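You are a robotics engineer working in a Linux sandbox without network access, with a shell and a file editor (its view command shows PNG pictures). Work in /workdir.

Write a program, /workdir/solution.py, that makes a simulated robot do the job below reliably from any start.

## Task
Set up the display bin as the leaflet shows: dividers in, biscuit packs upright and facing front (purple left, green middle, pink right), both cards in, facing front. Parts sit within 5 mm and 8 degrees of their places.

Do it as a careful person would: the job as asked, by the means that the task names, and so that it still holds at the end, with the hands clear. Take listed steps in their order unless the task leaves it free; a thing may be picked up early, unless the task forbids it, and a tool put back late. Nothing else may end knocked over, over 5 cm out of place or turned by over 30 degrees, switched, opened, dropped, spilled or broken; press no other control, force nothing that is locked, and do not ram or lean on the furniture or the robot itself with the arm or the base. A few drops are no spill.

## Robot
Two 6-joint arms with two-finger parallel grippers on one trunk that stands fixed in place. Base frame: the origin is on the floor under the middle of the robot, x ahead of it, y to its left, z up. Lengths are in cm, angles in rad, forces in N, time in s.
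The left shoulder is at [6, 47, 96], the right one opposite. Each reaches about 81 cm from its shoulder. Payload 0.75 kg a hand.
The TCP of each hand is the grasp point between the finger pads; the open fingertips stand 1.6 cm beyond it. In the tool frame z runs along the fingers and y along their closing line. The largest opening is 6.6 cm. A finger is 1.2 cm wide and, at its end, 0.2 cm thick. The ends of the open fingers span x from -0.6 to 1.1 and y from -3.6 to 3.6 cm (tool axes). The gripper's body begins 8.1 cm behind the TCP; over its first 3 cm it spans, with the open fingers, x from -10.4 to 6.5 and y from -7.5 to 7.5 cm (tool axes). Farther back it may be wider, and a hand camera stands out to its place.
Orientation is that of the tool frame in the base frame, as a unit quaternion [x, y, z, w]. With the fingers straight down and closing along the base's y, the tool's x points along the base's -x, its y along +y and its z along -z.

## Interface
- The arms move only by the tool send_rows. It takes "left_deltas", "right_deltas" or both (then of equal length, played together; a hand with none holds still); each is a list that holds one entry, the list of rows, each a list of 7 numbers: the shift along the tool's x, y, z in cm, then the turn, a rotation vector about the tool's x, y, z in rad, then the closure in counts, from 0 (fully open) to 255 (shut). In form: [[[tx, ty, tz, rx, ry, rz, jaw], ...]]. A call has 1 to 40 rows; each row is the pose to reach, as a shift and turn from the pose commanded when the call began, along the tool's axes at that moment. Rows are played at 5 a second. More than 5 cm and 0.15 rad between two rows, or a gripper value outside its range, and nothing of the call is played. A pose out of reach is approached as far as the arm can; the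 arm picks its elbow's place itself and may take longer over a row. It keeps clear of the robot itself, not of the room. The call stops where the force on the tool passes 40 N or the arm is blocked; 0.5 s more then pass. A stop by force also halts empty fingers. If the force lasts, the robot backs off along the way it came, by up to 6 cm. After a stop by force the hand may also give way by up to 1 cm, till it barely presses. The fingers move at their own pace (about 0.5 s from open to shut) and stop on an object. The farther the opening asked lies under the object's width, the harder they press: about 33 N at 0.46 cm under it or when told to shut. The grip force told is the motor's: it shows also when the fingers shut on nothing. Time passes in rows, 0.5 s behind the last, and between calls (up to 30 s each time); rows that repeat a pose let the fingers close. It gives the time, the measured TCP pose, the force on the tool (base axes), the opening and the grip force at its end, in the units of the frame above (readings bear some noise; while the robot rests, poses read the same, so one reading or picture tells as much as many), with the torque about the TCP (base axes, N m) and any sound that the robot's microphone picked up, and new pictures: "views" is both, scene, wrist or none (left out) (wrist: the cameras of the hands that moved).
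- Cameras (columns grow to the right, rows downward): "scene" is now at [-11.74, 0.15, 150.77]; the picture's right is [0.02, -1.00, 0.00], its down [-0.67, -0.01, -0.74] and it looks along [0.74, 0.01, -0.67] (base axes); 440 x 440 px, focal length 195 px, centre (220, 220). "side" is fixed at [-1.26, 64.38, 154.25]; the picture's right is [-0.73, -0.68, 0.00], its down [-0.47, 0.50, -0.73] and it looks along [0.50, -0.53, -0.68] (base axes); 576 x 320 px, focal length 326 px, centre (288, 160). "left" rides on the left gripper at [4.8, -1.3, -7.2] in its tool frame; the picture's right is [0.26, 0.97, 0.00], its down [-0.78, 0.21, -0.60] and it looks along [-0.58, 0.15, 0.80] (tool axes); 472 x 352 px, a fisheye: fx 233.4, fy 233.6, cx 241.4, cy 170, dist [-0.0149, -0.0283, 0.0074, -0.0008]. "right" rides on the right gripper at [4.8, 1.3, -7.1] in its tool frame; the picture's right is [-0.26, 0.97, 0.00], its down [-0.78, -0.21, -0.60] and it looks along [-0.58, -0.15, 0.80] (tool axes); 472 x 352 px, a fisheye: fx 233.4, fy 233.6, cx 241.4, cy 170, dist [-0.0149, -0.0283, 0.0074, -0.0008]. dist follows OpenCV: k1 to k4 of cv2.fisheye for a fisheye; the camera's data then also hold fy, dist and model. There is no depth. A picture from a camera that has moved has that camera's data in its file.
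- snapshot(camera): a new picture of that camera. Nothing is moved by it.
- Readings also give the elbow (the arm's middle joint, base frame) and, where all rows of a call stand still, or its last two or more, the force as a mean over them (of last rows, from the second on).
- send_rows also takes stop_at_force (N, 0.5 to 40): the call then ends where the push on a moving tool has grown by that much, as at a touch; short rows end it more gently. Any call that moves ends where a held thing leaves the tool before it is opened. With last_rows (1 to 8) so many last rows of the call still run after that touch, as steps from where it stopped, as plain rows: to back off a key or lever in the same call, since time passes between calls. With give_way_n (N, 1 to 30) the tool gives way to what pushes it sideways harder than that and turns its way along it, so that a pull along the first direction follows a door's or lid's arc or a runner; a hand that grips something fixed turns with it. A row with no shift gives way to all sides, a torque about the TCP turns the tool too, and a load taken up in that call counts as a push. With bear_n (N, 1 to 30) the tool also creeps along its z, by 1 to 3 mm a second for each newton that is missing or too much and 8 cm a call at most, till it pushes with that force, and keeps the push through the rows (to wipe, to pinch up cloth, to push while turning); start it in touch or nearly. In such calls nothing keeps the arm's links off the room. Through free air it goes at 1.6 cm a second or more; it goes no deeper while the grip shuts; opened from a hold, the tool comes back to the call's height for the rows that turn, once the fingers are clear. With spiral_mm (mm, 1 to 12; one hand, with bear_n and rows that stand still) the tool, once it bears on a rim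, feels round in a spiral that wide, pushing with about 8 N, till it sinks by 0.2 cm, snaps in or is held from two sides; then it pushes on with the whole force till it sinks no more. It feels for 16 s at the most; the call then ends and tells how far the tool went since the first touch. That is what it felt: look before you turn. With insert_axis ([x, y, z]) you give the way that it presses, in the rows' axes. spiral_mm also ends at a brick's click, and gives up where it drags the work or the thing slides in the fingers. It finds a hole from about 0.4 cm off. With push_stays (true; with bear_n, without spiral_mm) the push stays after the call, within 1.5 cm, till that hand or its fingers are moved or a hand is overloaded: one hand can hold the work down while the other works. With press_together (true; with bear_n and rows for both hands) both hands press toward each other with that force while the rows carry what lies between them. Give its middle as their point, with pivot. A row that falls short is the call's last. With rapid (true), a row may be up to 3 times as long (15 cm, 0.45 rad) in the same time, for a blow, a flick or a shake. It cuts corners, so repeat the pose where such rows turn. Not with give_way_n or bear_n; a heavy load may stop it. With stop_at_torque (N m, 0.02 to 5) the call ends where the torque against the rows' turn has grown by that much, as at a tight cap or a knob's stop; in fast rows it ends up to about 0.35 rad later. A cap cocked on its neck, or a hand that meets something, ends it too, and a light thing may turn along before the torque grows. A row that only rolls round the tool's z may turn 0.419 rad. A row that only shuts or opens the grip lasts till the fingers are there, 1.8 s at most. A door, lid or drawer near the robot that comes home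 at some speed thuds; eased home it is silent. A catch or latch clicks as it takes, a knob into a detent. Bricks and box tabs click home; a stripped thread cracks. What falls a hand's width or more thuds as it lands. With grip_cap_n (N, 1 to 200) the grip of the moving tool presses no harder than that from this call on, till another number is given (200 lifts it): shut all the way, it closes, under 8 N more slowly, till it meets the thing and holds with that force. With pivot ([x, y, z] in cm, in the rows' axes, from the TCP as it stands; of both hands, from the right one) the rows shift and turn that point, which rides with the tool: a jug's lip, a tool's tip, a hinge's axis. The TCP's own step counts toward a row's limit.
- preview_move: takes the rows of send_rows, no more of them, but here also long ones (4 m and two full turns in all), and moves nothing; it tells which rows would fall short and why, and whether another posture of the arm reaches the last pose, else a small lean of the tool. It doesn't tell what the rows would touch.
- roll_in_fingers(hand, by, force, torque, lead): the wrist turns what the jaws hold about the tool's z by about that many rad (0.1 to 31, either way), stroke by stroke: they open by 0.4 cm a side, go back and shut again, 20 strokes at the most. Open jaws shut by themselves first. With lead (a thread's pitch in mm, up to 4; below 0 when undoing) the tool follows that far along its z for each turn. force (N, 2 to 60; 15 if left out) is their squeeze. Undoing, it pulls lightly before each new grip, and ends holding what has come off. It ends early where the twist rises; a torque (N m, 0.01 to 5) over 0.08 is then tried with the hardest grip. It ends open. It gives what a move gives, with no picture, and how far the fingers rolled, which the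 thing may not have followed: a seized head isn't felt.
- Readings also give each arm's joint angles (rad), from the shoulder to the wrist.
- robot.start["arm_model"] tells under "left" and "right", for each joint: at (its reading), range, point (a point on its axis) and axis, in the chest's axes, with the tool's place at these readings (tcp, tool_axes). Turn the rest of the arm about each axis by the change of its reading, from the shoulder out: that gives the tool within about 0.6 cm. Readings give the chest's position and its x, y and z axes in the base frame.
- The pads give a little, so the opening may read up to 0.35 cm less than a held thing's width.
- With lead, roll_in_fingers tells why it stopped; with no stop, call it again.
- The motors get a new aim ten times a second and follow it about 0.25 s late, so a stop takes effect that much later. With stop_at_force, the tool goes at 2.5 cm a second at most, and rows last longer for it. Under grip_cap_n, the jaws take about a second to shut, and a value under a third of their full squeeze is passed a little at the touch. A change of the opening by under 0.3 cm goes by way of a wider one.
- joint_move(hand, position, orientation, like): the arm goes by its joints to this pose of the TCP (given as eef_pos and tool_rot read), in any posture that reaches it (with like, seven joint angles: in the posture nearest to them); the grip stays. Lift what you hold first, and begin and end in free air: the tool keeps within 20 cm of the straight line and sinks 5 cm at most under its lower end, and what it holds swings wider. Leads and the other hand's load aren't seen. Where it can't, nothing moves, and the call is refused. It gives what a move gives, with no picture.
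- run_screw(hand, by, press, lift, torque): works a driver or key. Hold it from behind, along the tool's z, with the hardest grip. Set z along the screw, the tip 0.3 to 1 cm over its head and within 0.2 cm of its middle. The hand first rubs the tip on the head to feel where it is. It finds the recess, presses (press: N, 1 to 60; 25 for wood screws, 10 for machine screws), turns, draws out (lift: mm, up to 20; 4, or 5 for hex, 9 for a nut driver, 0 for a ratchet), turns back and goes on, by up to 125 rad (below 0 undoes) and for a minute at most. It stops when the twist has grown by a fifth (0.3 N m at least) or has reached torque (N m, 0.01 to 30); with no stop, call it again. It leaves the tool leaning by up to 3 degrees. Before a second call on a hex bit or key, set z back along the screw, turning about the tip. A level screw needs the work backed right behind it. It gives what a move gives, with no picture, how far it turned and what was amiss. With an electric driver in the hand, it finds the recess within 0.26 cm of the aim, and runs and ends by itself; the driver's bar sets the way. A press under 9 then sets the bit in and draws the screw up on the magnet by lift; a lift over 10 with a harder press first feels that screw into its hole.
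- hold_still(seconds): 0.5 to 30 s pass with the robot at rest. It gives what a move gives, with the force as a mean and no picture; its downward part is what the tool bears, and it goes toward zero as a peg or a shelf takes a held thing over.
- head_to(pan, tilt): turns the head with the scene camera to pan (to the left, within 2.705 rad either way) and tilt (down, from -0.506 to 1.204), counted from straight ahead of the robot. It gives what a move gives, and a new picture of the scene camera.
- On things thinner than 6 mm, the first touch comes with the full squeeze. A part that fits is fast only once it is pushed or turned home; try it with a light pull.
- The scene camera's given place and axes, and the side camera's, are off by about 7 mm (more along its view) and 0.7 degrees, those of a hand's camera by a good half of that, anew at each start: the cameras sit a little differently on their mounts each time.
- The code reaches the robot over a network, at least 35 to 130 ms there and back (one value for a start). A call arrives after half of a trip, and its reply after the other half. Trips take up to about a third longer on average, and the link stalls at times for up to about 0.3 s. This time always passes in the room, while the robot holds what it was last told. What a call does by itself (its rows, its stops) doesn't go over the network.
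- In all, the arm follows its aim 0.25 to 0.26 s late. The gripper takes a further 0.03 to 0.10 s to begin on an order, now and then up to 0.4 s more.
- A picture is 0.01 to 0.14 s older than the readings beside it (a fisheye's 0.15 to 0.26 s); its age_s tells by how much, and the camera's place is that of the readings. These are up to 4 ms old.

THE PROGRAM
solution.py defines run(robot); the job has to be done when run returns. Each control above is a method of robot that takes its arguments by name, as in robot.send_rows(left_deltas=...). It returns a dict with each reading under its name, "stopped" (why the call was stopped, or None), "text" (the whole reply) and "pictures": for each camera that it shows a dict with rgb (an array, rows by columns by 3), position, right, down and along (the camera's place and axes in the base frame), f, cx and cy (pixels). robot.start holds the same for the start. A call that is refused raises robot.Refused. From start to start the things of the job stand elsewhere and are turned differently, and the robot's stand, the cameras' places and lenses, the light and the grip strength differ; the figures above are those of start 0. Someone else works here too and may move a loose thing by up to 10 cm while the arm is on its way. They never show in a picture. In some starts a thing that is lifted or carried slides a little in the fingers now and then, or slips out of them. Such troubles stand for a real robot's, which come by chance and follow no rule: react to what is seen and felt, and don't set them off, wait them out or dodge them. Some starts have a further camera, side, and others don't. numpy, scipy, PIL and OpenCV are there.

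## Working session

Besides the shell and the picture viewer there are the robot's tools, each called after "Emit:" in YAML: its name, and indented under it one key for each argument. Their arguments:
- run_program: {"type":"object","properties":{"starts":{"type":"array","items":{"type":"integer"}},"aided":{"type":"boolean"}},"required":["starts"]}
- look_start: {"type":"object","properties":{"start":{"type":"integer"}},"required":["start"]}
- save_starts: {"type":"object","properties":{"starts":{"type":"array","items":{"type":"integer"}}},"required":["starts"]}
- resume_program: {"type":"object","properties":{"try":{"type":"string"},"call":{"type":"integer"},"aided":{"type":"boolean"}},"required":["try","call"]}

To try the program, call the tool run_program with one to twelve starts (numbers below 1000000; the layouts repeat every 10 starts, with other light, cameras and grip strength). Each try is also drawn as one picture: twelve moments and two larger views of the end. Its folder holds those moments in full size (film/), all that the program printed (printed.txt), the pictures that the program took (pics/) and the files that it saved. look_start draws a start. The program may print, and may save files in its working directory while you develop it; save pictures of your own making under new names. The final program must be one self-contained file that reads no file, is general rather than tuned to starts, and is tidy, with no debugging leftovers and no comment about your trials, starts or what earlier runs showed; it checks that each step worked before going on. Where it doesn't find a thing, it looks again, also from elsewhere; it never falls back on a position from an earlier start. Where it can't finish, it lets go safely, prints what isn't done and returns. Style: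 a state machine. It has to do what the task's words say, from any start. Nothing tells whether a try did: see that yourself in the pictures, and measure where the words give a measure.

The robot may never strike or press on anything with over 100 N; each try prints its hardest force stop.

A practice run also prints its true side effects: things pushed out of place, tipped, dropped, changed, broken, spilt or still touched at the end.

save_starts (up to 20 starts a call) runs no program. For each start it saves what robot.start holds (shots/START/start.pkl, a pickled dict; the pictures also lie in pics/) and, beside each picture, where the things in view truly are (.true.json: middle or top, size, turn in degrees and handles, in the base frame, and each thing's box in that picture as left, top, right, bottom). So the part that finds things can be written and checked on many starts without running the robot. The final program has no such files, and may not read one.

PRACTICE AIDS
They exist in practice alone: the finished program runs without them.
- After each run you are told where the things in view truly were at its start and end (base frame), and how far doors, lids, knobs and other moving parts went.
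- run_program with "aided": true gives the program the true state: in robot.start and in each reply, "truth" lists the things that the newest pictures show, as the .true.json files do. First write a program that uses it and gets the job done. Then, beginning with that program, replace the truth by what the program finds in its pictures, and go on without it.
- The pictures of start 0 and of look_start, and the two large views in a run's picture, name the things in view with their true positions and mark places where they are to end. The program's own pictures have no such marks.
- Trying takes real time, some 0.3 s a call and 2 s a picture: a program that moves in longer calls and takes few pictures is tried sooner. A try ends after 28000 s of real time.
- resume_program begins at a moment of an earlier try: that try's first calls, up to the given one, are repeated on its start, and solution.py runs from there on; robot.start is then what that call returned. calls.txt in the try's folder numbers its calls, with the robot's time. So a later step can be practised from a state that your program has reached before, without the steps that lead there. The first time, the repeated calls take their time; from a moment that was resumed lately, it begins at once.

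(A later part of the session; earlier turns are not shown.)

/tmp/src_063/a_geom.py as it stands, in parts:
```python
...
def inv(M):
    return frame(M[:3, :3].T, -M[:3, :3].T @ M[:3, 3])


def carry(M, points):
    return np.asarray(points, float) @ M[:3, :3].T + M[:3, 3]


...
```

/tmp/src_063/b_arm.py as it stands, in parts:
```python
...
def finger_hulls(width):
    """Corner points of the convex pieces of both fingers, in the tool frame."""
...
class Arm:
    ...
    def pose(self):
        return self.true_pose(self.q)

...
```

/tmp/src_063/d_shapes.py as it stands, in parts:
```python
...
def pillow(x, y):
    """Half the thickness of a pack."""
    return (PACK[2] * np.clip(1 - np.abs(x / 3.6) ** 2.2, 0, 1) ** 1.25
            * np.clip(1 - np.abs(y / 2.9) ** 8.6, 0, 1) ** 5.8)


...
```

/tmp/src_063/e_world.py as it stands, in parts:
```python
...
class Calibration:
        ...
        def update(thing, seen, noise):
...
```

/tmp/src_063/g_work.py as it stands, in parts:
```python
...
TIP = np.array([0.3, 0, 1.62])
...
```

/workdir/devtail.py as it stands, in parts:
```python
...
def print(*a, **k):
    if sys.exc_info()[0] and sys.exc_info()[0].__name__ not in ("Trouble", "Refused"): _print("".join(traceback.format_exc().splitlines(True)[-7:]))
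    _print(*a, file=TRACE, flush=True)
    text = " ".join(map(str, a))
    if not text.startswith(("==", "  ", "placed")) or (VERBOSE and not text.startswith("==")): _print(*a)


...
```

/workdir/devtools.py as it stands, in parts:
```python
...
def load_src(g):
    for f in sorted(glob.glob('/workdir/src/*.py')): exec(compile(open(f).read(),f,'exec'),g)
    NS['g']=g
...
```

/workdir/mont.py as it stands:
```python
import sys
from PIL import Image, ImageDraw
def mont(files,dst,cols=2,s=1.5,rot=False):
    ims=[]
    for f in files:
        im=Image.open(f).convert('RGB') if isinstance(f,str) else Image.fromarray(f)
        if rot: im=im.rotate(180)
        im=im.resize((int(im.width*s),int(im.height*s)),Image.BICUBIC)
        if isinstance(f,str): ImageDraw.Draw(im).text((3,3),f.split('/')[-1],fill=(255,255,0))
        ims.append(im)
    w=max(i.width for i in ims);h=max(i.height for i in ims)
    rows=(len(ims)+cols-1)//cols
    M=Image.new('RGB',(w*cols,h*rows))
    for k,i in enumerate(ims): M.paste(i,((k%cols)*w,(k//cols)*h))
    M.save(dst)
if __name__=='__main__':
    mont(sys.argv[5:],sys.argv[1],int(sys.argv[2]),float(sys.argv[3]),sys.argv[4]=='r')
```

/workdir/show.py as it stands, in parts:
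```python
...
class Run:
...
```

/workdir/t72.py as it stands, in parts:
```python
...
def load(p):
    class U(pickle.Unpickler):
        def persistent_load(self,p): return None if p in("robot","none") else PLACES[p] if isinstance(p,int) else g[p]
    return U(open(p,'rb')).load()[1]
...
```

```bash
cd /workdir && python tr.py 063_start1105 578 598 | cut -c1-200; grep -n "def sight_display" -A32 src/f_room.py; grep -n "class Place" -A62 src/*.py | cut -d- -f3- 
```

```text
578 l fol [28.5  1.1 92.2] tilt 44 miss [-0.24  0.14 -0.1 ] F [0.8, 0.6, 1.1] w 3.81 q2 0.491 q3 1.53
579 l gri [28.5  1.1 92.2] tilt 44 miss [-0.21  0.18 -0.33] F [0.3, 1.1, 0.4] w 2.04 q2 0.491 q3 1.53
580 r gri [26.6 -2.1 90.6] tilt 62 miss [-0.22 -0.03 -0.13] F [0.3, -0.5, 0.4] w 6.59 q2 0.402 q3 1.96
581 r fol [22.3 -3.8 92.8] tilt 62 miss [-0.23  0.27  0.05] F [1.0, 4.3, -1.5] w 6.59 q2 0.300 q3 2.03
584 l fol [47.2 -3.5 88.1] tilt 33 miss [ 0.15  0.07 -0.02] F [-5.6, 5.5, -0.5] w 2.04 q2 0.906 q3 0.82
585 l fol [47.2 -3.5 86.4] tilt 33 miss [ 0.14  0.12 -0.14] F [0.1, -0.8, 1.1] w 2.04 q2 0.923 q3 0.85
586 r fol [35.1 -7.5 86.3] tilt 65 miss [0.08 0.32 0.32] F [-0.5, -1.7, 1.2] w 6.59 q2 0.515 q3 2.01
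587 l fol [47.2 -3.5 86.4] tilt 33 miss [ 0.07  0.19 -0.33] F [1.3, -0.2, 1.5] w 2.04 q2 0.923 q3 0.85
588 l set [47.2 -3.5 86.4] tilt 33 miss [-0.01  0.03 -0.11] F [-2.2, 1.6, -0.6] w 2.04 q2 0.923 q3 0.85
589 l set [47.2 -3.5 86.4] tilt 33 miss [ 0.03 -0.01 -0.03] F [-0.7, 1.9, -0.1] w 2.04 q2 0.923 q3 0.85
592 l fol [47.2 -3.2 84.7] tilt 33 miss [ 0.08 -0.01 -0.01] F [-5.6, 4.0, 0.2] w 2.04 q2 0.935 q3 0.88
595 l fol [47.2 -3.6 79.7] tilt 32 miss [0.02 0.07 0.18] F [-4.6, 4.8, 1.3] w 2.04 q2 1.025 q3 0.87
596 l gri [47.2 -3.6 79.7] tilt 32 miss [ 0.02 -0.13  0.2 ] F [-4.6, 5.3, 1.2] w 2.63 q2 1.025 q3 0.87
597 l fol [47.2 -3.8 85.9] tilt 33 miss [ 0.01  0.04 -0.06] F [0.8, -0.8, -2.1] w 2.63 q2 0.937 q3 0.84
336:    def sight_display(self, view, cm):
337-        """The pose of the bin with the plates in it, up to so many cm from where it is thought to be, or None."""
338-        plates = {place: thing for place, thing in self.placed.items() if place.kind in PLATES}
339-        members, screens = [(place.kind, place.seat) for place in plates], self.screens(view.arm, plates.values())
340-        starts = [self.bin.pose]
341-        if cm and members:
342-            moves = slides(cm, 0.8, min(3 * cm, 20))
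343-            starts += list(seek(group_shape(members), [view], self.bin.pose, moves, 0.4, screens))
344-        shape, sigma = group_shape([("bin", np.eye(4)), *members]), spread([1.5, 1.5, 0.15], [0.4, 0.4, 6])
345-        fit = best_fit(Fit(shape, [view], start, sigma, (9, 6, 5, 5), [screens]) for start in starts)
346-        print("  display %.2f/%d" % (fit.score, fit.count), (to_six(inv(self.bin.pose) @ fit.pose) * [10, 10, 10, 57, 57, 57]).round(1))
347-        return self.level(fit.pose) if fit.score > 0.45 and fit.hits > 40 else None
348-
349-    def move_bin(self, pose):
350-        self.calibration.release(self.bin)
351-        self.bin.pose = self.level(pose)
352-        self.follow_bin()
353-
354-    def move_rack(self, pose):
355-        self.rack.pose = self.level(pose)
356-        for index, plate in self.stock.items():
357-            plate.pose = self.rack.pose @ groove(index)
358-
359-    def follow_bin(self):
360-        for place, thing in self.placed.items():
361-            thing.pose = self.bin.pose @ place.seat
362-
363-    def sight_rack(self, views, cm):
364-        """Fits the rack, and then each plate that is still in it, to pictures. Returns whether it showed."""
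365-        left = list(self.stock if self.rack else range(len(STOCK)))
366-        shape = group_shape([("rack", np.eye(4))] + [(STOCK[index], groove(index)) for index in left])
367-        guesses = [self.rack.pose] if self.rack else [guess for view in views for guess in spot_rack(view, self.table)]
368-        sigma = spread([2, 2, 0.2], [0.7, 0.7, 10])
src/d_shapes.py:214:class Place:
    """A place in the bin: what goes there, its pose in the bin's frame, and the gates on the way down.

    A gate is a height over the seat at which the part is lined up before it enters something narrow.
    """

    def __init__(self, kind, name, x, y, foot, rims, degrees=0):
        self.kind, self.name, self.gates = kind, name, [rim + 0.6 - foot for rim in rims]
        self.approach, self.ledge = max(self.gates[0] + 1.5, 9 - foot), RIDGE if kind in FLAVOURS else rims[-1]
        self.seat = flat(x, y, foot + BOXES[kind][1][1], degrees) @ UPRIGHT

    def admits(self, grip):
        """Whether a hand that holds the part with this grip stays clear of the bin."""
        tips, body = carry(self.seat @ grip, fingers(2 * BOXES[self.kind][1][2])), carry(self.seat @ grip, HAND_SKIN)
        beside = (np.abs(tips[:, 1] - self.seat[1, 3]) > SLOT - 0.2) & (self.kind in FLAVOURS)
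        lowest = np.where(beside, WALL - 0.45, self.ledge - 0.3)
        return abs(grip[2, 1]) > 0.9 and body[:, 2].min() > WALL - 0.4 and (tips[:, 2] > lowest).all()


# In the leaflet's order; each column is filled from the back.
PLACES = [Place("divider", "left divider", 0, SLOT, SEAT, (WALL, RIDGE), -90),
          Place("divider", "right divider", 0, -SLOT, SEAT, (WALL, RIDGE), -90),
          *(Place(flavour, f"{flavour} pack {row + 1}", (row - 2) * PITCH, (1 - column) * 2 * SLOT, SEAT, (WALL,))
            for column, flavour in enumerate(FLAVOURS) for row in range(4, -1, -1)),
          Place("ticket", "price ticket", -9.83, 0, 0.6, (3.4,)),
          Place("header", "header card", 10.1, 0, 5.0, (7.3,))]


# ---------------------------------------------------------------- finding things on the table

TABLE_LOW, TABLE_HIGH = np.array([14.0, -66.0]), np.array([92.0, 66.0])
# How far from level a part may lie that has come to rest on something else.
ASKEW = spread(2.0, 15)


def paper(kind, side, x, y):
    """How white the face or the back of a part is, from 0 to 1."""
    white = np.zeros(np.shape(x), np.float32)
    for left, right, bottom, top, value in PATCHES.get(("pack" if kind in FLAVOURS else kind, side), ()):
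        white[(x > left) & (x < right) & (y > bottom) & (y < top)] = value
    for cx, cy, radius in BISCUITS if kind in FLAVOURS and side > 0 else ():
        white[np.hypot(x - cx, y - cy) < radius] = 0.15
    return white


def likeness(view, kind, pose, screens=Solids()):
    """How well, from -1 to 1, the picture shows the print that a part at this pose turns to the camera."""
    side = 1 if carry(inv(pose), view.eye)[2] > 0 else -1
    length, height, thickness = (2.4, 2.1, None) if kind in FLAVOURS else np.subtract(PLATES[kind][0], [0.3, 0.3, 0])
    x, y = grid(np.linspace(-length, length, 33), np.linspace(-height, height, 29)).T
    points = carry(pose, np.c_[x, y, side * (pillow(x, y) if kind in FLAVOURS else 0 * x + thickness)])
    shows = (sample(view.free, view.pixels(points)) > 0.99) & ~screens.hide(points, view.eye)
    if shows.mean() < 0.3:
        return 0.0
    shading = np.c_[0 * x + 1, x, y, x * x, y * y][shows, :5 if kind in FLAVOURS else 1]
    both = np.c_[paper(kind, side, x, y), sample(view.map("white"), view.pixels(points))][shows]
    drawn, seen = (both - shading @ np.linalg.lstsq(shading, both, rcond=None)[0]).T
    return float(np.mean(drawn * seen) / np.sqrt((drawn.var() + 1e-6) * (seen.var() + 0.002)))


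def peaks(score, radius, least):
    """Indices of the local maxima above a least value, best first."""
    top = (score >= cv2.dilate(score, np.ones((2 * radius + 1,) * 2, np.uint8))) & (score > least)
```

```bash
cd /workdir && sed -n 1,92p src/g_work.py; sed -n 1,40p src/d_shapes.py | cut -c1-160; grep -n "def pillow" -A10 src/d_shapes.py; sed -n '/^class Recorder\|^class Logged\|def __getattr__/,/^def run/p' solution.py | head -70
```

```text
# ---------------------------------------------------------------- grips and pushes

TIP = np.array([0.3, 0, 1.62])
FINE_FINGERS, SHUT_HAND = fingers(0.0, finger_skin(0.1)), np.r_[HAND_SKIN, fingers(0.0)]
PACK_SQUEEZE, PLATE_SQUEEZE, EDGE_SQUEEZE = 8.0, 25.0, 6.0
# By how much the fingers open wider than a part that they are about to pinch.
PLAY = 1.7
# The lean, in degrees, that a plate is given in its groove to bring the hand nearer, and how far its top then comes.
TIPPED, TIPPING = -4, 1.1
# How a part that is pinched by its faces may have slid in the fingers.
IN_PLANE = spread([0.8, 0.8, 0.12], [0.7, 0.7, 8])
# The same for a part that is held by its top and bottom edges, which may also droop.
BY_EDGES = spread([0.8, 0.3, 0.8], [3, 14, 5])
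# How far, in cm and degrees, the loose bin may slide while a part goes into it.
NUDGED = (0.15, 0.3)
# Poses in which a part may pass from one hand to the other, the usual one first.
MEETINGS = [shift(27.5, 0, 90) @ turn("y", 30) @ UPRIGHT] + [
    shift(x, 0, z) @ turn("z", yaw) @ turn("y", pitch) @ turn("x", roll) @ UPRIGHT for x, z in ((27.5, 90), (31, 97))
    for yaw, pitch, roll in grid(range(-180, 180, 30), range(-90, 91, 15), range(-180, 180, 30))]
# How far the bin is drawn from its home to be filled, and how far from it it may be left. It is not moved back for
# less, since standing packs tip over when it slides.
DRAWN, ASTRAY = 4.35, 4.85
# How near the empty bin may come to free the table behind it.
NEAREST_X = 33.0


def side_grip(sign, tilt, offset, depth=0.75, askew=0):
    """The tool in the frame of a lying part that it grips by the top and bottom edges, at its left or right end."""
    depth = (depth - 0.45 * abs(np.sin(np.radians(tilt)))) / np.cos(np.radians(tilt))
    return (turn("z", 90 - 90 * sign) @ shift(-offset) @ turn("z", askew) @ turn("y", 180 - tilt)
            @ shift(-TIP[0], 0, depth - TIP[2]))


def top_grip(sign, tilt, along, height):
    """The tool in the frame of an upright part that it pinches from above, leaning to the part's left or right."""
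    c, s = np.cos(np.radians(tilt)), np.sin(np.radians(tilt))
    x, z = np.array([-sign * c, -s, 0]), np.array([sign * s, -c, 0])
    return frame(np.stack([x, np.cross(z, x), z], 1), [-sign * along, height, 0]) @ shift(*-TIP)


def passing_grips(arm):
    """Grips on a lying pack that leave its top edge free for the other hand."""
    return [side_grip(arm.sign, tilt, 2.0) for tilt in (20, 12, 28)]


SQUARE_GRIPS = [side_grip(sign, tilt, offset)
                for tilt, offset in ((10, 0.5), (0, 0), (20, 1.5), (30, 2), (40, 2.3), (48, 2.9)) for sign in (1, -1)]
SHIFTING_GRIPS = SQUARE_GRIPS + [side_grip(sign, 48, 2.9, askew=askew)
                                 for askew in (5, -5, 10, -10) for sign in (1, -1)]
# Only the stiff dividers are taken by their edges; a card would buckle.
EDGE_GRIPS = [side_grip(sign, tilt, offset, 0.3)
              for offset in (0, 2, 4.5, 7) for tilt in (5, 20, 35, 45) for sign in (1, -1)]


def setting_grips(kind, arm):
    """Pinches at a part's top edge with which to set it into the bin, best first."""
    length, height, _ = BOXES[kind][1]
    if kind in FLAVOURS:
        pinches = [(33, 0.3, 1.0), (36, 0.4, 1.2), (33, 1.0, 1.0), *grid((24, 12), (0.3, 1.0), [1.0])]
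        return [top_grip(sign, *pinch) for sign in (arm.sign, -arm.sign) for pinch in pinches]
    pinches = [*grid((0, 0.2, 0.4), (15, 22, 29, 35))] + [(0.4, 42), (0.6, 42), (0.6, 47)] * (kind == "header")
    return [top_grip(sign, tilt, along * length, height - 1.8) for along, tilt in pinches for sign in (1, -1)]


def stray_grips(plate):
    """All ways to take a fallen plate, in the frame that it lies in; better ones first."""
    length, height, _ = plate.half
    sides = ((0, height, length), (180, height, length), (90, length, height), (-90, length, height))
    deep, shallow = ([turn("z", edge) @ top_grip(sign, tilt, along * span, extent - depth)
                      for along, tilt in grid((0, 0.5, -0.5), (15, 35, -15, 0, 25, 45))
                      for edge, extent, span in sides for sign in (1, -1)] for depth in (1.9, 1.2))
    return deep + ([] if plate.kind in CARDS else EDGE_GRIPS) + shallow


def holding_grips(kind):
    """Pinches at a part's ends and bottom edge, by which to hold it while the other hand takes a new grip."""
    length, height, _ = BOXES[kind][1]
    return [turn("z", edge) @ top_grip(sign, tilt, 0, extent - 2.1) for tilt in (0, 25, -25)
            for edge, extent in ((90, length), (-90, length), (180, height)) for sign in (1, -1)]


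def hands_apart(kind, held, taken):
    """Whether one hand has room to pinch a part that the other holds, both grips given in the part's frame."""
    _, height, thickness = BOXES[kind][1]
    holder, taker = finger_bodies(2 * (thickness if abs(held[2, 1]) > 0.7 else height) + 0.8), inv(held) @ taken
    tips, body = carry(taker, np.r_[fingers(2 * thickness), fingers(2 * thickness + PLAY)]), carry(taker, HAND_SKIN)
    return holder.clearance(tips) > 0.15 and min(holder.clearance(body), HAND_BODY.clearance(np.r_[tips, body])) > 0.8


def opening_for(grip):
    """How wide the fingers open to take a lying pack or a fallen plate."""
    return WIDEST if abs(grip[2, 1]) < 0.7 else 0.3 + PLAY
# ---------------------------------------------------------------- shapes

FLAVOURS = {"purple": (0.43, 0.27, 0.68), "green": (0.33, 0.62, 0.27), "pink": (0.93, 0.43, 0.63)}
# Half sizes of a pack, and of the biscuits inside its thin rim.
PACK, CORE = np.array([3.8, 2.9, 1.05]), np.array([2.6, 1.9, 1.0])
# Half sizes of the flat parts, and the kind of edge that they make.
PLATES = {"ticket": ([4.25, 2.5, 0.15], "white"), "divider": ([8.9, 3.1, 0.15], "yellow"),
          "header": ([8.0, 3.75, 0.15], "red")}
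CARDS, BEVEL = ("ticket", "header"), np.array([0.07, 0.06, 0.03])
# The print: discs as middle and radius, and patches as left, right, bottom and top.
BISCUITS = ((-0.25, -1.28, 0.97), (1.38, -0.88, 1.11))
BARCODE, BAR, SEAM = (-1.95, -0.82, 0.3, 1.68), (1.75, 2.05, 0.25, 1.55), (-2.4, 2.82, -0.12, 0.12)
PRICE, BAND = (0.74, 3.83, -2.03, 0.32), (-3.97, 3.97, 1.44, 2.27)
# How white the patches are on the face (1) and the back (-1) of a part; later ones cover earlier ones.
PATCHES = {("pack", 1): [(-2.82, 2.82, -2.75, 2.75, 1), (-2.45, 0.13, 1.55, 2.27, 0.25),
                         (-2.35, 1.35, 0.45, 1.27, 0.7)],
           ("pack", -1): [(-2.82, 2.82, -2.75, 2.75, 1), (-2.2, 2.2, -2.0, -0.4, 0.85), (-0.35, 2.05, 0.2, 1.7, 0.85),
                          (*BARCODE, 0.45), (*BAR, 0.4), (*SEAM, 0.5)],
           ("ticket", 1): [(-4.25, 4.25, -2.5, 2.5, 1), (-3.7, 0.6, -2.0, 1.2, 0.7), (*PRICE, 0.1), (*BAND, 0.55)],
           ("header", 1): [(-5.3, 5.3, 0.4, 2.9, 0.4), (-4.5, 4.5, -0.9, 0.0, 0.6)]}
# The ways in which a part fits its own outline.
WAYS_ROUND = [np.eye(4), turn("z", 180), turn("x", 180), turn("y", 180)]
# The bin and the rack have x toward their back, y to the left and z up from the table.
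UPRIGHT = frame(np.array([[0, 0, -1], [-1, 0, 0], [0, 1, 0]]))
# A top corner of the rack, and what stands in its grooves from front to back.
RACK, STOCK = np.array([6.15, 6.4, 2.0]), ("ticket", "divider", "divider", "header")
# The bin's ribs: their spacing, half thickness, the heights of their roofs, their ends and the slots for the dividers.
PITCH, RIB, EAVE, RIDGE, RIB_END, SLOT = 3.2, 0.43, 2.655, 3.48, 12.71, 4.265
# A corner of the bin's floor, and the heights at which parts stand and at which the walls end.
FLOOR, SEAT, WALL = np.array([9.42, 13.18, 0.2]), 0.4, 6.7


def finger_edges(width):
    """The edges of both fingers that the hand's own camera sees, in the tool frame."""
    def at(side, x, out, z):
        return [x, side * (width / 2 + out + 0.02), z]

    parts = []
    for s in (1, -1):
        parts += [Edges.line(at(s, -0.24, 0, 1.35), at(s, -2.536, 0.636, -5), 16, [1, 0, 0], "dark"),
46:def pillow(x, y):
47-    """Half the thickness of a pack."""
48-    return (PACK[2] * np.clip(1 - np.abs(x / 3.6) ** 2.2, 0, 1) ** 1.25
49-            * np.clip(1 - np.abs(y / 2.9) ** 8.6, 0, 1) ** 5.8)
50-
51-
52-def pack_print(side):
53-    """The edges of the print on a pack's face or back, and the surface's normal at each."""
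54-    parts = [Edges.line([2.82 * s, -2, 0], [2.82 * s, 2, 0], 8, [-s, 0, 0], "white") for s in (1, -1)]
55-    if side > 0:
56-        parts.append(Edges.line([-2.3, 1.55, 0], [0, 1.55, 0], 4, [0, -1, 0], "white"))
class Recorder:
    def __init__(self, robot):
        self._r, self.start, self.Refused, self.count, self.time = robot, robot.start, robot.Refused, 0, 0

    def __getattr__(self, name):
        def call(**kw):
            self.count += 1
            try:
                reply = getattr(self._r, name)(**kw)
            except self.Refused as e:
                print("REFUSED", self.count, name, e)
                raise
            self.last = reply
            self.time = reply.get("time", self.time)
            LOG["calls"].append((self.count, name, kw, {k: v for k, v in reply.items() if k != "pictures"}))
            extra = [l for l in reply.get("text", "").split("\n") if any(w in l for w in ("sound", "reach", "heard", "thud", "click"))]
            if reply.get("stopped") or extra:
                print("  [call %d]" % self.count, reply.get("stopped"), extra)
            return reply
        return call


class _P(pickle.Pickler):
    def persistent_id(self, o):
        if isinstance(o, Recorder): return "robot"
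        if isinstance(o, type) and globals().get(o.__name__) is o and o.__module__ == Job.__module__: return o.__name__
        if isinstance(o, View): return "none"
        if isinstance(o, Place): return PLACES.index(o)


def _load(path, robot):
    class U(pickle.Unpickler):
        def persistent_load(self, p): return robot if p == "robot" else None if p == "none" else PLACES[p] if isinstance(p, int) else globals()[p]
    count, job = U(open(path, "rb")).load()
    keep, globals()["Room"] = Room, lambda r: job.room
    for k, v in vars(Job(robot)).items(): vars(job).setdefault(k, v)
    globals()["Room"] = keep
    vars(job.room).setdefault("bin_in_doubt", False); vars(job.room).setdefault("strays", []); vars(job.room).setdefault("brink", None); vars(job.room).setdefault("shunned", [])
    for t in [*job.room.parts, job.room.bin, job.room.rack, job.room.leaflet, job.room.left.held, job.room.right.held]:
        if t and not hasattr(t, "way_round_known"): t.way_round_known, t.rest = True, Thing(t.kind, None).rest
    job.room.left.partner, job.room.right.partner = job.room.right, job.room.left; vars(job.work).setdefault("trim", 0.0)
    if "pack" in vars(job): job.part = vars(job).pop("pack")
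    job.troubles, job.rounds, job.calibrated = Counter(), Counter(), True
    return count, job


def snap(job):
    os.makedirs("snaps", exist_ok=True)
    R = job.room.robot
    with open("snaps/%04d_%s.pkl" % (R.count, job.state), "wb") as f: _P(f).dump((R.count, job))


_vi, _fi = View.__init__, Fit.__init__


def _view(self, arm, picture):
    _vi(self, arm, picture)
    self.number = arm.robot.count if isinstance(arm.robot, Recorder) else -1
    LOG["views"].append(dict(n=self.number, side=arm.side, q=arm.q, width=arm.width, mount=arm.mount, error=arm.error, pose=self.pose,
                             sum=int(np.asarray(picture["rgb"], np.int64).sum()), pic={k: v for k, v in picture.items() if k != "rgb"}))


def _fit(self, shape, views, guess, sigma, reaches=(8, 5, 3, 2.5), screens=(), own=False):
    _fi(self, shape, views, guess, sigma, reaches, screens, own)
    name = next((k for k, v in SHAPES.items() if v is shape), "group")
    for v, sc in itertools.zip_longest(views, screens):
        if not own:
            uv = v.pixels(carry(self.pose, self.sight(shape, v, 2, sc, own)[0])).astype(np.float16) if self.score > 0.3 else None
            LOG["fits"].append(dict(n=getattr(v, "number", -1), kind=name, guess=guess, pose=self.pose, camera=v.pose, score=self.score,
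                                    count=self.count, hits=self.hits, uv=uv))
```

```bash
cd /workdir && cat tr.py; cat show.py | head -30; python - <<'EOF'
import pickle
L=pickle.load(open('runs/063_start1105/log.pkl','rb'))
print(L.keys())
for n,name,kw,r in L['calls']:
    if n in (556,557,558,592,595,596,597,626,629,630,631):
        t=r.get('truth'); th=t['things'] if isinstance(t,dict) else t
        print(n,name,[(x['centre'],x['tilt'],x['yaw']) for x in th if 'matcha' in x['name'] and abs(x['centre'][1]+5)<3], r.get('left_width'), r.get('right_width'))
EOF
```

```text
"""tr.py RUN lo hi : goals, misses and forces of the moves"""
from show import *
g={}; load_src(g); globals().update({k:v for k,v in g.items() if k[0]!='_'})
def moves(name,lo,hi):
    r=Run(name); c=max(int(os.path.basename(f)[:4]) for f in glob.glob(r.dir+'/snaps/*') if int(os.path.basename(f)[:4])<=lo); job=r.job(c,g)
    for n,side,fn,before,goal,way,q,cmd,held in r.log['notes']:
        if lo<=n<=hi:
            arm=getattr(job.room,side); rep=r.calls[n][3]; P=arm.true_pose(goal)
            print(n,side[0],fn[:3],P[:3,3].round(1),'tilt %.0f'%np.degrees(np.arccos(-P[2,2])),'miss',(arm.true_pose(q)-P)[:3,3],'F',rep[side+'_wrist_force'],'w',rep[side+'_width'],'q2 %.3f q3 %.2f'%(goal[1],goal[2]))
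    return r,job
if __name__=='__main__': moves(sys.argv[1],int(sys.argv[2]),int(sys.argv[3]))
"""show.py RUN out cols scale n1 n2 ... (call numbers of snapshots, ranges a-b allowed) [raw] [crop=x0,y0,x1,y1]"""
from devtools import *
from PIL import Image
from mont import mont
class Run:
    def __init__(s,name):
        s.dir=sorted(glob.glob(f'/workdir/runs/{name}*'))[0]; s.log=pickle.load(open(s.dir+'/log.pkl','rb')); s.files=None
        s.views={v['n']:v for v in s.log['views']}; s.calls={c[0]:c for c in s.log['calls']}
    def rgb(s,n):
        v=s.views[n]; F=sorted(glob.glob(f"{s.dir}/pics/*_{v['side']}.png"),key=lambda f:int(os.path.basename(f).split('_')[0]))
        mine=[w['n'] for w in s.log['views'] if w['side']==v['side']]; k=mine.index(n)-len(mine)
        for f in ([F[k]] if -k<=len(F) else [])+F:
            a=np.asarray(Image.open(f).convert('RGB'))
            if int(a.astype(np.int64).sum())==v['sum']: return a
    def view(s,n,g,arm=None):
        v=s.views[n]
        if arm is None:
            class F: start=pickle.load(open('/workdir/shots/0/start.pkl','rb'))
            arm=g['Arm'](F,v['side']); arm.mount,arm.error=v['mount'],v['error']; arm.lens=g['Lens'](dict(v['pic'],rgb=s.rgb(n)))
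        arm.q,arm.width=v['q'],v['width']; V=g['View'](arm,dict(v['pic'],rgb=s.rgb(n))); V.number=n; return V
    def states(s,name=''): return sorted((int(os.path.basename(f)[:4]),os.path.basename(f)[5:-4]) for f in glob.glob(s.dir+f'/snaps/*{name}*'))
    def job(s,call,g,robot=None,state='*'):
        f=sorted(glob.glob(f'{s.dir}/snaps/{call:04d}_{state}.pkl'))[-1] if call>=0 else sorted(glob.glob(f'{s.dir}/snaps/*.pkl'))[-1]
        class U(pickle.Unpickler):
            def persistent_load(u,p): return robot if p=='robot' else None if p=='none' else g['PLACES'][p] if isinstance(p,int) else g[p]
        job=U(open(f,'rb')).load()[1]
        vars(job.room).setdefault("bin_in_doubt", False); vars(job.room).setdefault("strays", []); vars(job.room).setdefault("brink", None); vars(job.room).setdefault("shunned", []); vars(job).setdefault("failed_passes", 0)
        for t in [*job.room.parts, job.room.bin, job.room.rack, job.room.leaflet, job.room.left.held, job.room.right.held]:
            if t and not hasattr(t, "way_round_known"): t.way_round_known, t.rest = True, g['Thing'](t.kind, None).rest
        job.room.left.partner, job.room.right.partner = job.room.right, job.room.left; vars(job.work).setdefault("trim", 0.0); vars(job).setdefault("way", g['Solids']())
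dict_keys(['calls', 'views', 'fits', 'notes', 'base', 'parent', 'start'])
556 send_rows [([54.0, -5.2, 77.3], 90, -89.0), ([50.8, -5.0, 77.8], 90, -90.0)] 6.59 2.04
557 send_rows [([54.0, -5.2, 77.3], 88, -89.0), ([50.8, -4.9, 77.3], 91, -89.0)] 6.59 2.7
558 send_rows [([54.0, -5.2, 77.3], 88, -89.0), ([50.8, -4.9, 77.3], 91, -89.0)] 6.59 2.7
592 send_rows [([54.0, -5.2, 77.3], 88, -89.0), ([47.7, -5.0, 82.5], 90, -88.0), ([50.8, -4.9, 77.3], 91, -89.0)] 2.04 6.59
595 send_rows [([54.0, -5.2, 77.3], 88, -89.0), ([47.6, -5.3, 77.7], 89, -88.0), ([50.8, -4.9, 77.3], 91, -89.0)] 2.04 6.59
596 send_rows [([54.0, -5.2, 77.3], 88, -89.0), ([47.6, -5.3, 77.3], 89, -89.0), ([51.1, -5.1, 77.2], 70, -89.0)] 2.63 6.59
597 send_rows [([54.0, -5.2, 77.3], 88, -89.0), ([47.6, -5.3, 77.3], 89, -89.0), ([51.1, -5.1, 77.2], 70, -89.0)] 2.63 6.59
626 send_rows [([44.5, -4.9, 82.7], 90, -88.0), ([54.0, -5.2, 77.3], 88, -89.0), ([47.6, -5.3, 77.3], 89, -89.0), ([51.1, -5.1, 77.2], 70, -89.0)] 2.04 6.59
629 send_rows [([44.4, -5.4, 77.6], 90, -88.0), ([54.0, -5.2, 77.3], 88, -89.0), ([47.6, -5.3, 77.3], 89, -89.0), ([51.1, -5.1, 77.2], 70, -89.0)] 2.04 6.59
630 send_rows [([44.4, -5.5, 77.3], 90, -89.0), ([54.0, -5.2, 77.3], 88, -89.0), ([47.9, -5.3, 77.2], 75, -89.0), ([51.1, -5.1, 77.2], 70, -89.0)] 2.66 6.59
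631 send_rows [([44.4, -5.5, 77.3], 90, -89.0), ([54.0, -5.2, 77.3], 88, -89.0), ([47.9, -5.3, 77.2], 75, -89.0), ([51.1, -5.1, 77.2], 70, -89.0)] 2.66 6.59
```

```bash
cd /workdir && cat > t80.py <<'EOF'
from show import *
g={}; load_src(g); globals().update({k:v for k,v in g.items() if k[0]!='_'})
from scipy.spatial import ConvexHull
def surf(width):
    out=[]
    for H in finger_hulls(width):
        h=ConvexHull(H); w=np.array([(a,b,1-a-b) for a in np.linspace(0,1,40) for b in np.linspace(0,1,40) if a+b<=1])
        out+= [w@H[s] for s in h.simplices]
    return np.concatenate(out)
S0=surf(0.0)
def clear(grip,width,lift=0.3):
    P=S0+np.outer(np.sign(S0[:,1]+1e-9),[0,width/2,0]); P=carry(grip,P)+[0,lift,0]
    P=P[P[:,2]<0]; d=-P[:,2]
    rim=(abs(P[:,0])<3.8)&(P[:,1]<2.9); core=(abs(P[:,0])<2.6)&(P[:,1]<1.9)
    return 3.2-d[rim].max(), 2.2-(d[core].max() if core.any() else 0), (3.2-d-pillow(P[:,0],P[:,1]))[rim].min()
if __name__=='__main__':
  rows=[]
  for run in sys.argv[1:]:
    r=Run(run); notes=r.log['notes']
    for i,(n,side,fn,before,goal,way,q,cmd,held) in enumerate(notes):
        if fn=='grip' and held is not None and n-1 in r.calls and 'truth' in r.calls[n][3]:
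            w0=r.calls[n-1][3].get(side+'_width'); w1=r.calls[n][3][side+'_width']
            if w0 is None or not(1.8<w0<2.3 and 0.3<w1-w0<0.9): continue
            G=held if isinstance(held,np.ndarray) else held[1]
            grip=inv(G); T=lambda k:(lambda t:t['things'] if isinstance(t,dict) else t)(r.calls[k][3]['truth'])
            A,B=T(n-1),T(n); tcp=np.array(r.calls[n][3][side+'_eef_pos'])
            pk=[x for x in A if 'pack' in x['name'] and x['centre'][2]>76.5]
            me=[x for x in pk if np.hypot(*(np.array(x['centre'][:2])-tcp[:2]))<2.6 and x['centre'][2]>77.25]
            me=max(me,key=lambda x:x['centre'][2],default=None)
            if me is None: continue
            nb=[x for x in pk if 2<x['centre'][0]-me['centre'][0]<4.2 and abs(x['centre'][1]-me['centre'][1])<1.5]
            if not nb: continue
            nb=nb[0]; nb2=min((x for x in B if x['name']==nb['name']),key=lambda x:np.linalg.norm(np.array(x['centre'])-nb['centre']))
            tip=carry(grip,TIP)
            rows.append((clear(grip,w1,me['centre'][2]-77.3)[0],run[-4:],n,side[0],nb['name'][:4],'tip %.2f %.2f %.2f'%tuple(tip),'tilt %.0f'%np.degrees(np.arccos(-grip[1,2])),'roll %.1f'%np.degrees(np.arcsin(grip[2,2])),'yaw %.1f'%np.degrees(np.arcsin(grip[2,0])),'w %.2f'%w1,'clear %.2f %.2f %.2f'%clear(grip,w1,me['centre'][2]-77.3),'gap %.1f'%(nb['centre'][0]-me['centre'][0]),'me t%d'%me['tilt'],'nb %d>%d'%(nb['tilt'],nb2['tilt'])))
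  for x in sorted(rows): print(*x[1:])
EOF
python t80.py 063_start110{0,1,2,3,4,5,6,7,8,9}
```

```text
Traceback (most recent call last):
  File "/workdir/t80.py", line 25, in <module>
    grip=inv(G); T=lambda k:(lambda t:t['things'] if isinstance(t,dict) else t)(r.calls[k][3]['truth'])
  File "/workdir/src/a_geom.py", line 56, in inv
    return frame(M[:3, :3].T, -M[:3, :3].T @ M[:3, 3])
                 ~^^^^^^^^
TypeError: string indices must be integers, not 'tuple'
```

```bash
cd /workdir && grep -n '"notes"' -B6 -A3 solution.py | tail -22 | cut -c1-220; ls runs/063_start1105/snaps | head -8; ls runs/063_start1105/snaps | wc -l
```

```text
2866-LIMIT=2200
2867-
2868-
2869-# ================================================================ development wrapper
2870-import io, os, pickle, sys, time, traceback, types
2871-np.set_printoptions(precision=2, suppress=True, linewidth=190)
2872:LOG = {"calls": [], "views": [], "fits": [], "notes": [], "base": 0, "parent": None}
2873-
2874-
2875-_print, TRACE = print, open("trace.txt", "w")
--
2957-_send = Arm.send
2958-
2959-
2960-def _logged(self, aims, **options):
2961-    before = self.q
2962-    done = _send(self, aims, **options)
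2963:    LOG["notes"].append((self.robot.count, self.side, sys._getframe(1).f_code.co_name, before, self.goal, self.way, self.q, self.solve(self.aim), self.held and self.held.kind))
2964-    return done
2965-
2966-
0000_calibrate.pkl
0000_choose.pkl
0032_survey.pkl
0102_choose.pkl
0102_shift_pack.pkl
0112_put_down.pkl
0119_choose.pkl
0119_pull_bin.pkl
167
```

```bash
cd /workdir && python - <<'EOF'
s=open('t80.py').read()
s=s.replace("r=Run(run); notes=r.log['notes']","r=Run(run); notes=r.log['notes']; job=r.job(-1,g); room=job.room")
s=s.replace("""            G=held if isinstance(held,np.ndarray) else held[1]
            grip=inv(G); T=""","""            T=""")
s=s.replace("            tip=carry(grip,TIP)\n","""            pl=min(room.placed,key=lambda p:np.linalg.norm((room.bin.pose@p.seat)[:3,3]-me['centre'])); grip=inv(room.placed[pl].grasp)
            tip=carry(grip,TIP)
""")
open('t80.py','w').write(s)
EOF
python t80.py 063_start110{0,1,2,3,4,5,6,7,8,9}
```

```text
1104 709 r matc tip 0.50 0.61 0.03 tilt 33 roll 0.7 yaw 0.1 w 2.64 clear 0.23 -0.20 0.23 gap 3.1 me t89 nb 90>89
1100 668 l matc tip -0.48 0.63 -0.14 tilt 32 roll 0.8 yaw -2.0 w 2.64 clear 0.23 -0.18 0.14 gap 3.1 me t91 nb 90>90
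1103 311 l blue tip -0.21 0.60 -0.04 tilt 33 roll 0.2 yaw 0.7 w 2.64 clear 0.28 -0.16 0.18 gap 3.1 me t90 nb 90>88
1102 713 l matc tip -0.46 0.63 -0.05 tilt 33 roll -0.2 yaw 0.9 w 2.65 clear 0.29 -0.16 0.21 gap 3.1 me t89 nb 90>90
1100 368 l blue tip -0.28 0.65 -0.04 tilt 33 roll -0.0 yaw 1.5 w 2.64 clear 0.31 -0.14 0.20 gap 3.2 me t89 nb 88>88
1103 609 l matc tip -0.39 0.82 -0.04 tilt 33 roll 0.1 yaw 0.7 w 2.64 clear 0.33 -0.11 0.23 gap 3.1 me t89 nb 91>91
1101 659 l matc tip -0.49 0.98 -0.02 tilt 36 roll 0.0 yaw 0.4 w 2.64 clear 0.35 -0.05 0.32 gap 3.2 me t90 nb 90>90
1107 528 r blue tip 0.44 0.79 -0.01 tilt 33 roll -0.2 yaw -0.0 w 2.65 clear 0.36 -0.08 0.27 gap 3.2 me t90 nb 90>90
1109 630 l matc tip -0.41 0.69 0.05 tilt 34 roll 0.1 yaw 0.3 w 2.64 clear 0.37 -0.07 0.31 gap 3.2 me t90 nb 90>90
1108 284 l blue tip -0.26 0.65 0.00 tilt 33 roll 0.1 yaw 0.8 w 2.64 clear 0.37 -0.07 0.25 gap 3.2 me t90 nb 90>90
1107 771 r matc tip 0.35 0.97 -0.05 tilt 33 roll 0.2 yaw -0.4 w 2.65 clear 0.38 -0.05 0.25 gap 3.2 me t89 nb 90>90
1101 464 r blue tip 0.51 0.79 0.00 tilt 33 roll -0.2 yaw 0.9 w 2.64 clear 0.39 -0.06 0.30 gap 3.2 me t89 nb 90>90
1108 557 l matc tip -0.27 0.71 -0.03 tilt 33 roll 0.1 yaw 1.0 w 2.64 clear 0.39 -0.05 0.25 gap 3.2 me t90 nb 90>90
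1107 433 r blue tip 0.35 1.07 0.03 tilt 36 roll -0.6 yaw -0.2 w 2.65 clear 0.41 0.00 0.34 gap 3.2 me t90 nb 91>91
1104 572 r matc tip 0.50 0.97 0.08 tilt 33 roll 0.5 yaw 0.4 w 2.65 clear 0.42 -0.01 0.37 gap 3.2 me t89 nb 89>89
1109 584 l matc tip -0.33 0.76 0.03 tilt 34 roll -0.4 yaw 1.3 w 2.67 clear 0.42 -0.03 0.31 gap 3.2 me t90 nb 91>91
1102 513 r blue tip 0.40 0.76 0.12 tilt 33 roll -0.4 yaw 0.6 w 2.65 clear 0.43 -0.03 0.35 gap 3.2 me t90 nb 91>91
1101 395 r blue tip 0.33 0.76 0.04 tilt 33 roll -0.2 yaw 0.9 w 2.64 clear 0.43 -0.02 0.32 gap 3.1 me t90 nb 91>91
1104 607 l matc tip -0.35 0.63 0.05 tilt 33 roll -0.2 yaw 0.7 w 2.64 clear 0.44 -0.01 0.33 gap 3.1 me t90 nb 89>89
1106 703 r matc tip 0.37 0.86 0.04 tilt 33 roll -0.5 yaw 1.2 w 2.65 clear 0.44 -0.01 0.34 gap 3.1 me t90 nb 90>90
1103 359 r blue tip 0.20 0.80 0.08 tilt 33 roll -0.0 yaw 0.2 w 2.64 clear 0.45 0.01 0.31 gap 3.2 me t90 nb 90>90
1104 647 l matc tip -0.37 0.72 0.10 tilt 32 roll -0.3 yaw 1.2 w 2.65 clear 0.45 -0.01 0.34 gap 3.2 me t89 nb 90>90
1109 434 r blue tip 0.22 0.88 0.06 tilt 33 roll 0.3 yaw 0.0 w 2.64 clear 0.45 0.02 0.30 gap 3.2 me t89 nb 90>90
1103 570 l matc tip -0.51 0.69 -0.01 tilt 32 roll -0.2 yaw 0.5 w 2.64 clear 0.45 0.00 0.35 gap 3.1 me t90 nb 91>91
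1101 610 l matc tip -0.48 0.74 0.03 tilt 32 roll -0.2 yaw 0.4 w 2.64 clear 0.45 0.00 0.33 gap 3.2 me t90 nb 90>90
1109 356 l blue tip -0.40 0.62 0.05 tilt 33 roll 0.2 yaw 0.8 w 2.64 clear 0.46 0.02 0.35 gap 3.2 me t90 nb 90>90
1108 522 l matc tip -0.49 0.69 -0.00 tilt 33 roll -0.8 yaw 0.8 w 2.64 clear 0.46 -0.00 0.34 gap 3.2 me t90 nb 90>90
1104 496 r blue tip 0.45 0.98 0.03 tilt 32 roll 0.4 yaw 0.4 w 2.65 clear 0.46 0.03 0.36 gap 3.2 me t89 nb 90>90
1107 926 r stra tip 0.45 0.89 -0.10 tilt 33 roll 0.1 yaw -0.3 w 2.65 clear 0.46 0.03 0.30 gap 3.1 me t90 nb 91>91
1106 440 r blue tip 0.34 0.90 0.09 tilt 33 roll -0.2 yaw 0.3 w 2.65 clear 0.47 0.02 0.35 gap 3.2 me t90 nb 90>90
1106 597 l matc tip -0.42 0.90 0.04 tilt 33 roll -0.4 yaw 0.5 w 2.65 clear 0.47 0.01 0.35 gap 3.2 me t90 nb 90>90
1107 662 l matc tip -0.20 0.64 -0.01 tilt 33 roll -0.4 yaw 0.8 w 2.63 clear 0.48 0.02 0.29 gap 3.1 me t90 nb 91>89
1100 482 r blue tip 0.37 1.02 0.08 tilt 33 roll -0.1 yaw 0.2 w 2.64 clear 0.49 0.05 0.38 gap 3.2 me t90 nb 90>90
1100 748 r matc tip 0.61 0.68 0.07 tilt 33 roll -0.1 yaw 0.8 w 2.64 clear 0.49 0.05 0.41 gap 3.2 me t90 nb 91>91
1102 365 l blue tip -0.22 0.84 -0.04 tilt 33 roll -0.7 yaw 0.8 w 2.65 clear 0.50 0.04 0.30 gap 3.1 me t90 nb 91>91
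1106 548 r matc tip 0.29 0.91 0.07 tilt 33 roll -0.3 yaw 0.9 w 2.65 clear 0.50 0.05 0.36 gap 3.2 me t90 nb 90>90
1102 404 r blue tip 0.44 1.11 0.08 tilt 35 roll -0.3 yaw 0.5 w 2.65 clear 0.51 0.10 0.43 gap 3.2 me t90 nb 91>91
1104 381 l blue tip -0.23 0.80 0.00 tilt 33 roll -0.7 yaw 1.6 w 2.65 clear 0.51 0.04 0.33 gap 3.1 me t90 nb 90>90
1107 605 r matc tip 0.64 0.95 -0.02 tilt 33 roll -0.1 yaw 0.4 w 2.65 clear 0.51 0.07 0.41 gap 3.1 me t90 nb 90>90
1108 404 r blue tip 0.29 0.83 0.12 tilt 32 roll 0.1 yaw 0.3 w 2.66 clear 0.52 0.03 0.36 gap 3.2 me t89 nb 89>89
1103 419 r blue tip 0.36 0.79 0.09 tilt 33 roll -0.4 yaw 0.8 w 2.66 clear 0.52 0.06 0.38 gap 3.2 me t90 nb 91>91
1104 452 r blue tip 0.62 1.07 0.08 tilt 32 roll 0.3 yaw 0.7 w 2.64 clear 0.52 0.09 0.44 gap 3.2 me t89 nb 89>89
1109 397 r blue tip 0.31 1.00 0.06 tilt 33 roll 0.4 yaw -0.5 w 2.64 clear 0.53 0.05 0.36 gap 3.2 me t89 nb 91>91
1100 407 r blue tip 0.50 1.20 0.09 tilt 35 roll 0.1 yaw -0.1 w 2.64 clear 0.53 0.14 0.47 gap 3.2 me t90 nb 90>90
1105 356 r blue tip 0.43 1.19 0.09 tilt 35 roll -0.1 yaw -0.0 w 2.66 clear 0.53 0.13 0.44 gap 3.2 me t90 nb 91>90
1103 464 r blue tip 0.48 0.76 0.06 tilt 32 roll -0.4 yaw 0.8 w 2.66 clear 0.53 0.08 0.41 gap 3.1 me t90 nb 90>90
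1109 542 r matc tip 0.39 0.97 0.06 tilt 32 roll -0.2 yaw 0.5 w 2.64 clear 0.53 0.08 0.40 gap 3.2 me t90 nb 90>90
1100 568 r matc tip 0.21 0.94 -0.02 tilt 32 roll 0.4 yaw 0.0 w 2.64 clear 0.54 0.06 0.31 gap 3.2 me t90 nb 91>91
1105 483 l blue tip -0.20 0.88 0.04 tilt 33 roll -0.3 yaw 1.6 w 2.63 clear 0.54 0.08 0.35 gap 3.2 me t89 nb 91>87
1100 627 l matc tip -0.50 1.06 0.02 tilt 33 roll -0.6 yaw 0.3 w 2.64 clear 0.54 0.09 0.41 gap 3.2 me t91 nb 90>90
1106 341 l blue tip -0.31 0.89 -0.01 tilt 33 roll -1.1 yaw 1.1 w 2.65 clear 0.55 0.04 0.34 gap 3.2 me t90 nb 91>91
1105 671 r matc tip 0.18 0.70 0.08 tilt 33 roll 0.2 yaw 0.1 w 2.66 clear 0.55 0.11 0.38 gap 3.1 me t90 nb 90>90
1103 647 r matc tip 0.38 1.08 0.06 tilt 36 roll 0.1 yaw 0.5 w 2.64 clear 0.56 0.16 0.44 gap 3.1 me t90 nb 90>90
1103 681 r matc tip 0.48 0.97 0.08 tilt 33 roll 0.2 yaw -0.1 w 2.64 clear 0.56 0.12 0.45 gap 3.1 me t90 nb 90>90
1106 403 l blue tip -0.54 0.94 0.02 tilt 32 roll -0.3 yaw 0.2 w 2.65 clear 0.56 0.07 0.40 gap 3.2 me t90 nb 90>90
1102 454 r blue tip 0.41 0.87 0.12 tilt 33 roll -0.2 yaw 0.2 w 2.65 clear 0.58 0.13 0.45 gap 3.1 me t90 nb 90>90
1104 419 r blue tip 0.54 1.32 0.09 tilt 36 roll 0.2 yaw 0.8 w 2.63 clear 0.58 0.19 0.52 gap 3.1 me t89 nb 91>91
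1105 630 l matc tip -0.32 0.83 0.06 tilt 33 roll -0.5 yaw 1.5 w 2.66 clear 0.59 0.13 0.40 gap 3.2 me t90 nb 89>75
1107 470 r blue tip 0.29 0.92 0.01 tilt 33 roll -0.8 yaw 0.6 w 2.65 clear 0.59 0.13 0.39 gap 3.2 me t90 nb 90>90
1105 596 l matc tip -0.39 0.64 0.12 tilt 32 roll -0.1 yaw 1.0 w 2.63 clear 0.60 0.15 0.45 gap 3.2 me t89 nb 91>70
1102 676 r matc tip 0.57 0.92 0.13 tilt 33 roll -0.3 yaw 0.8 w 2.65 clear 0.60 0.15 0.51 gap 3.3 me t90 nb 88>88
1106 477 r blue tip 0.52 0.92 0.07 tilt 33 roll 0.0 yaw 0.1 w 2.65 clear 0.60 0.16 0.47 gap 3.1 me t90 nb 90>90
1107 391 l blue tip -0.25 1.10 -0.01 tilt 33 roll -0.2 yaw 0.3 w 2.65 clear 0.62 0.17 0.40 gap 3.1 me t90 nb 91>91
1101 357 r blue tip 0.50 0.97 0.07 tilt 36 roll -0.4 yaw 0.4 w 2.64 clear 0.63 0.22 0.52 gap 3.1 me t90 nb 90>90
1106 635 l matc tip -0.30 0.89 0.06 tilt 33 roll -0.7 yaw 0.9 w 2.65 clear 0.63 0.17 0.43 gap 3.1 me t90 nb 90>90
1108 361 r blue tip 0.34 1.13 0.10 tilt 33 roll -0.1 yaw 0.3 w 2.64 clear 0.64 0.20 0.47 gap 3.2 me t89 nb 91>90
1109 677 r matc tip 0.40 1.09 0.03 tilt 33 roll 0.2 yaw 0.1 w 2.64 clear 0.64 0.20 0.45 gap 3.1 me t89 nb 90>90
1101 573 r matc tip 0.65 1.11 0.06 tilt 33 roll 0.1 yaw 0.0 w 2.67 clear 0.66 0.23 0.54 gap 3.2 me t89 nb 90>90
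1101 315 l blue tip -0.50 1.05 0.08 tilt 33 roll -0.1 yaw 0.2 w 2.64 clear 0.66 0.18 0.49 gap 3.1 me t89 nb 91>91
1101 538 r matc tip 0.43 1.01 0.03 tilt 33 roll -0.2 yaw 0.4 w 2.64 clear 0.67 0.22 0.49 gap 3.1 me t90 nb 91>91
1109 469 r blue tip 0.29 0.88 0.11 tilt 33 roll -0.7 yaw 0.2 w 2.64 clear 0.68 0.22 0.47 gap 3.2 me t90 nb 90>90
1105 393 r blue tip 0.35 1.01 0.11 tilt 33 roll -0.1 yaw 0.1 w 2.66 clear 0.69 0.24 0.50 gap 3.1 me t90 nb 90>89
1100 444 r blue tip 0.34 1.08 0.07 tilt 33 roll -0.6 yaw 1.1 w 2.64 clear 0.69 0.23 0.48 gap 3.1 me t90 nb 90>90
1108 614 r matc tip 0.39 0.99 0.13 tilt 33 roll -0.1 yaw 0.9 w 2.64 clear 0.72 0.28 0.53 gap 3.1 me t89 nb 90>90
1108 480 r matc tip 0.54 1.13 0.13 tilt 33 roll -0.5 yaw 1.4 w 2.64 clear 0.76 0.30 0.60 gap 3.1 me t89 nb 90>90
1102 638 l matc tip -0.38 1.11 -0.02 tilt 33 roll -0.9 yaw 0.4 w 2.65 clear 0.76 0.30 0.50 gap 3.1 me t91 nb 91>91
1108 322 r blue tip 0.33 1.32 0.14 tilt 36 roll 0.0 yaw 0.6 w 2.64 clear 0.77 0.37 0.59 gap 3.2 me t90 nb 90>90
1107 716 l matc tip -0.33 1.39 0.05 tilt 36 roll -0.5 yaw 1.3 w 2.63 clear 0.80 0.38 0.58 gap 3.2 me t90 nb 90>90
1105 557 r matc tip 0.32 1.05 0.11 tilt 33 roll -0.1 yaw 1.3 w 2.70 clear 0.82 0.37 0.57 gap 3.2 me t90 nb 90>88
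1102 597 r matc tip 0.45 1.16 0.08 tilt 32 roll -0.2 yaw 0.7 w 2.65 clear 0.93 0.48 0.66 gap 3.1 me t90 nb 91>91
```

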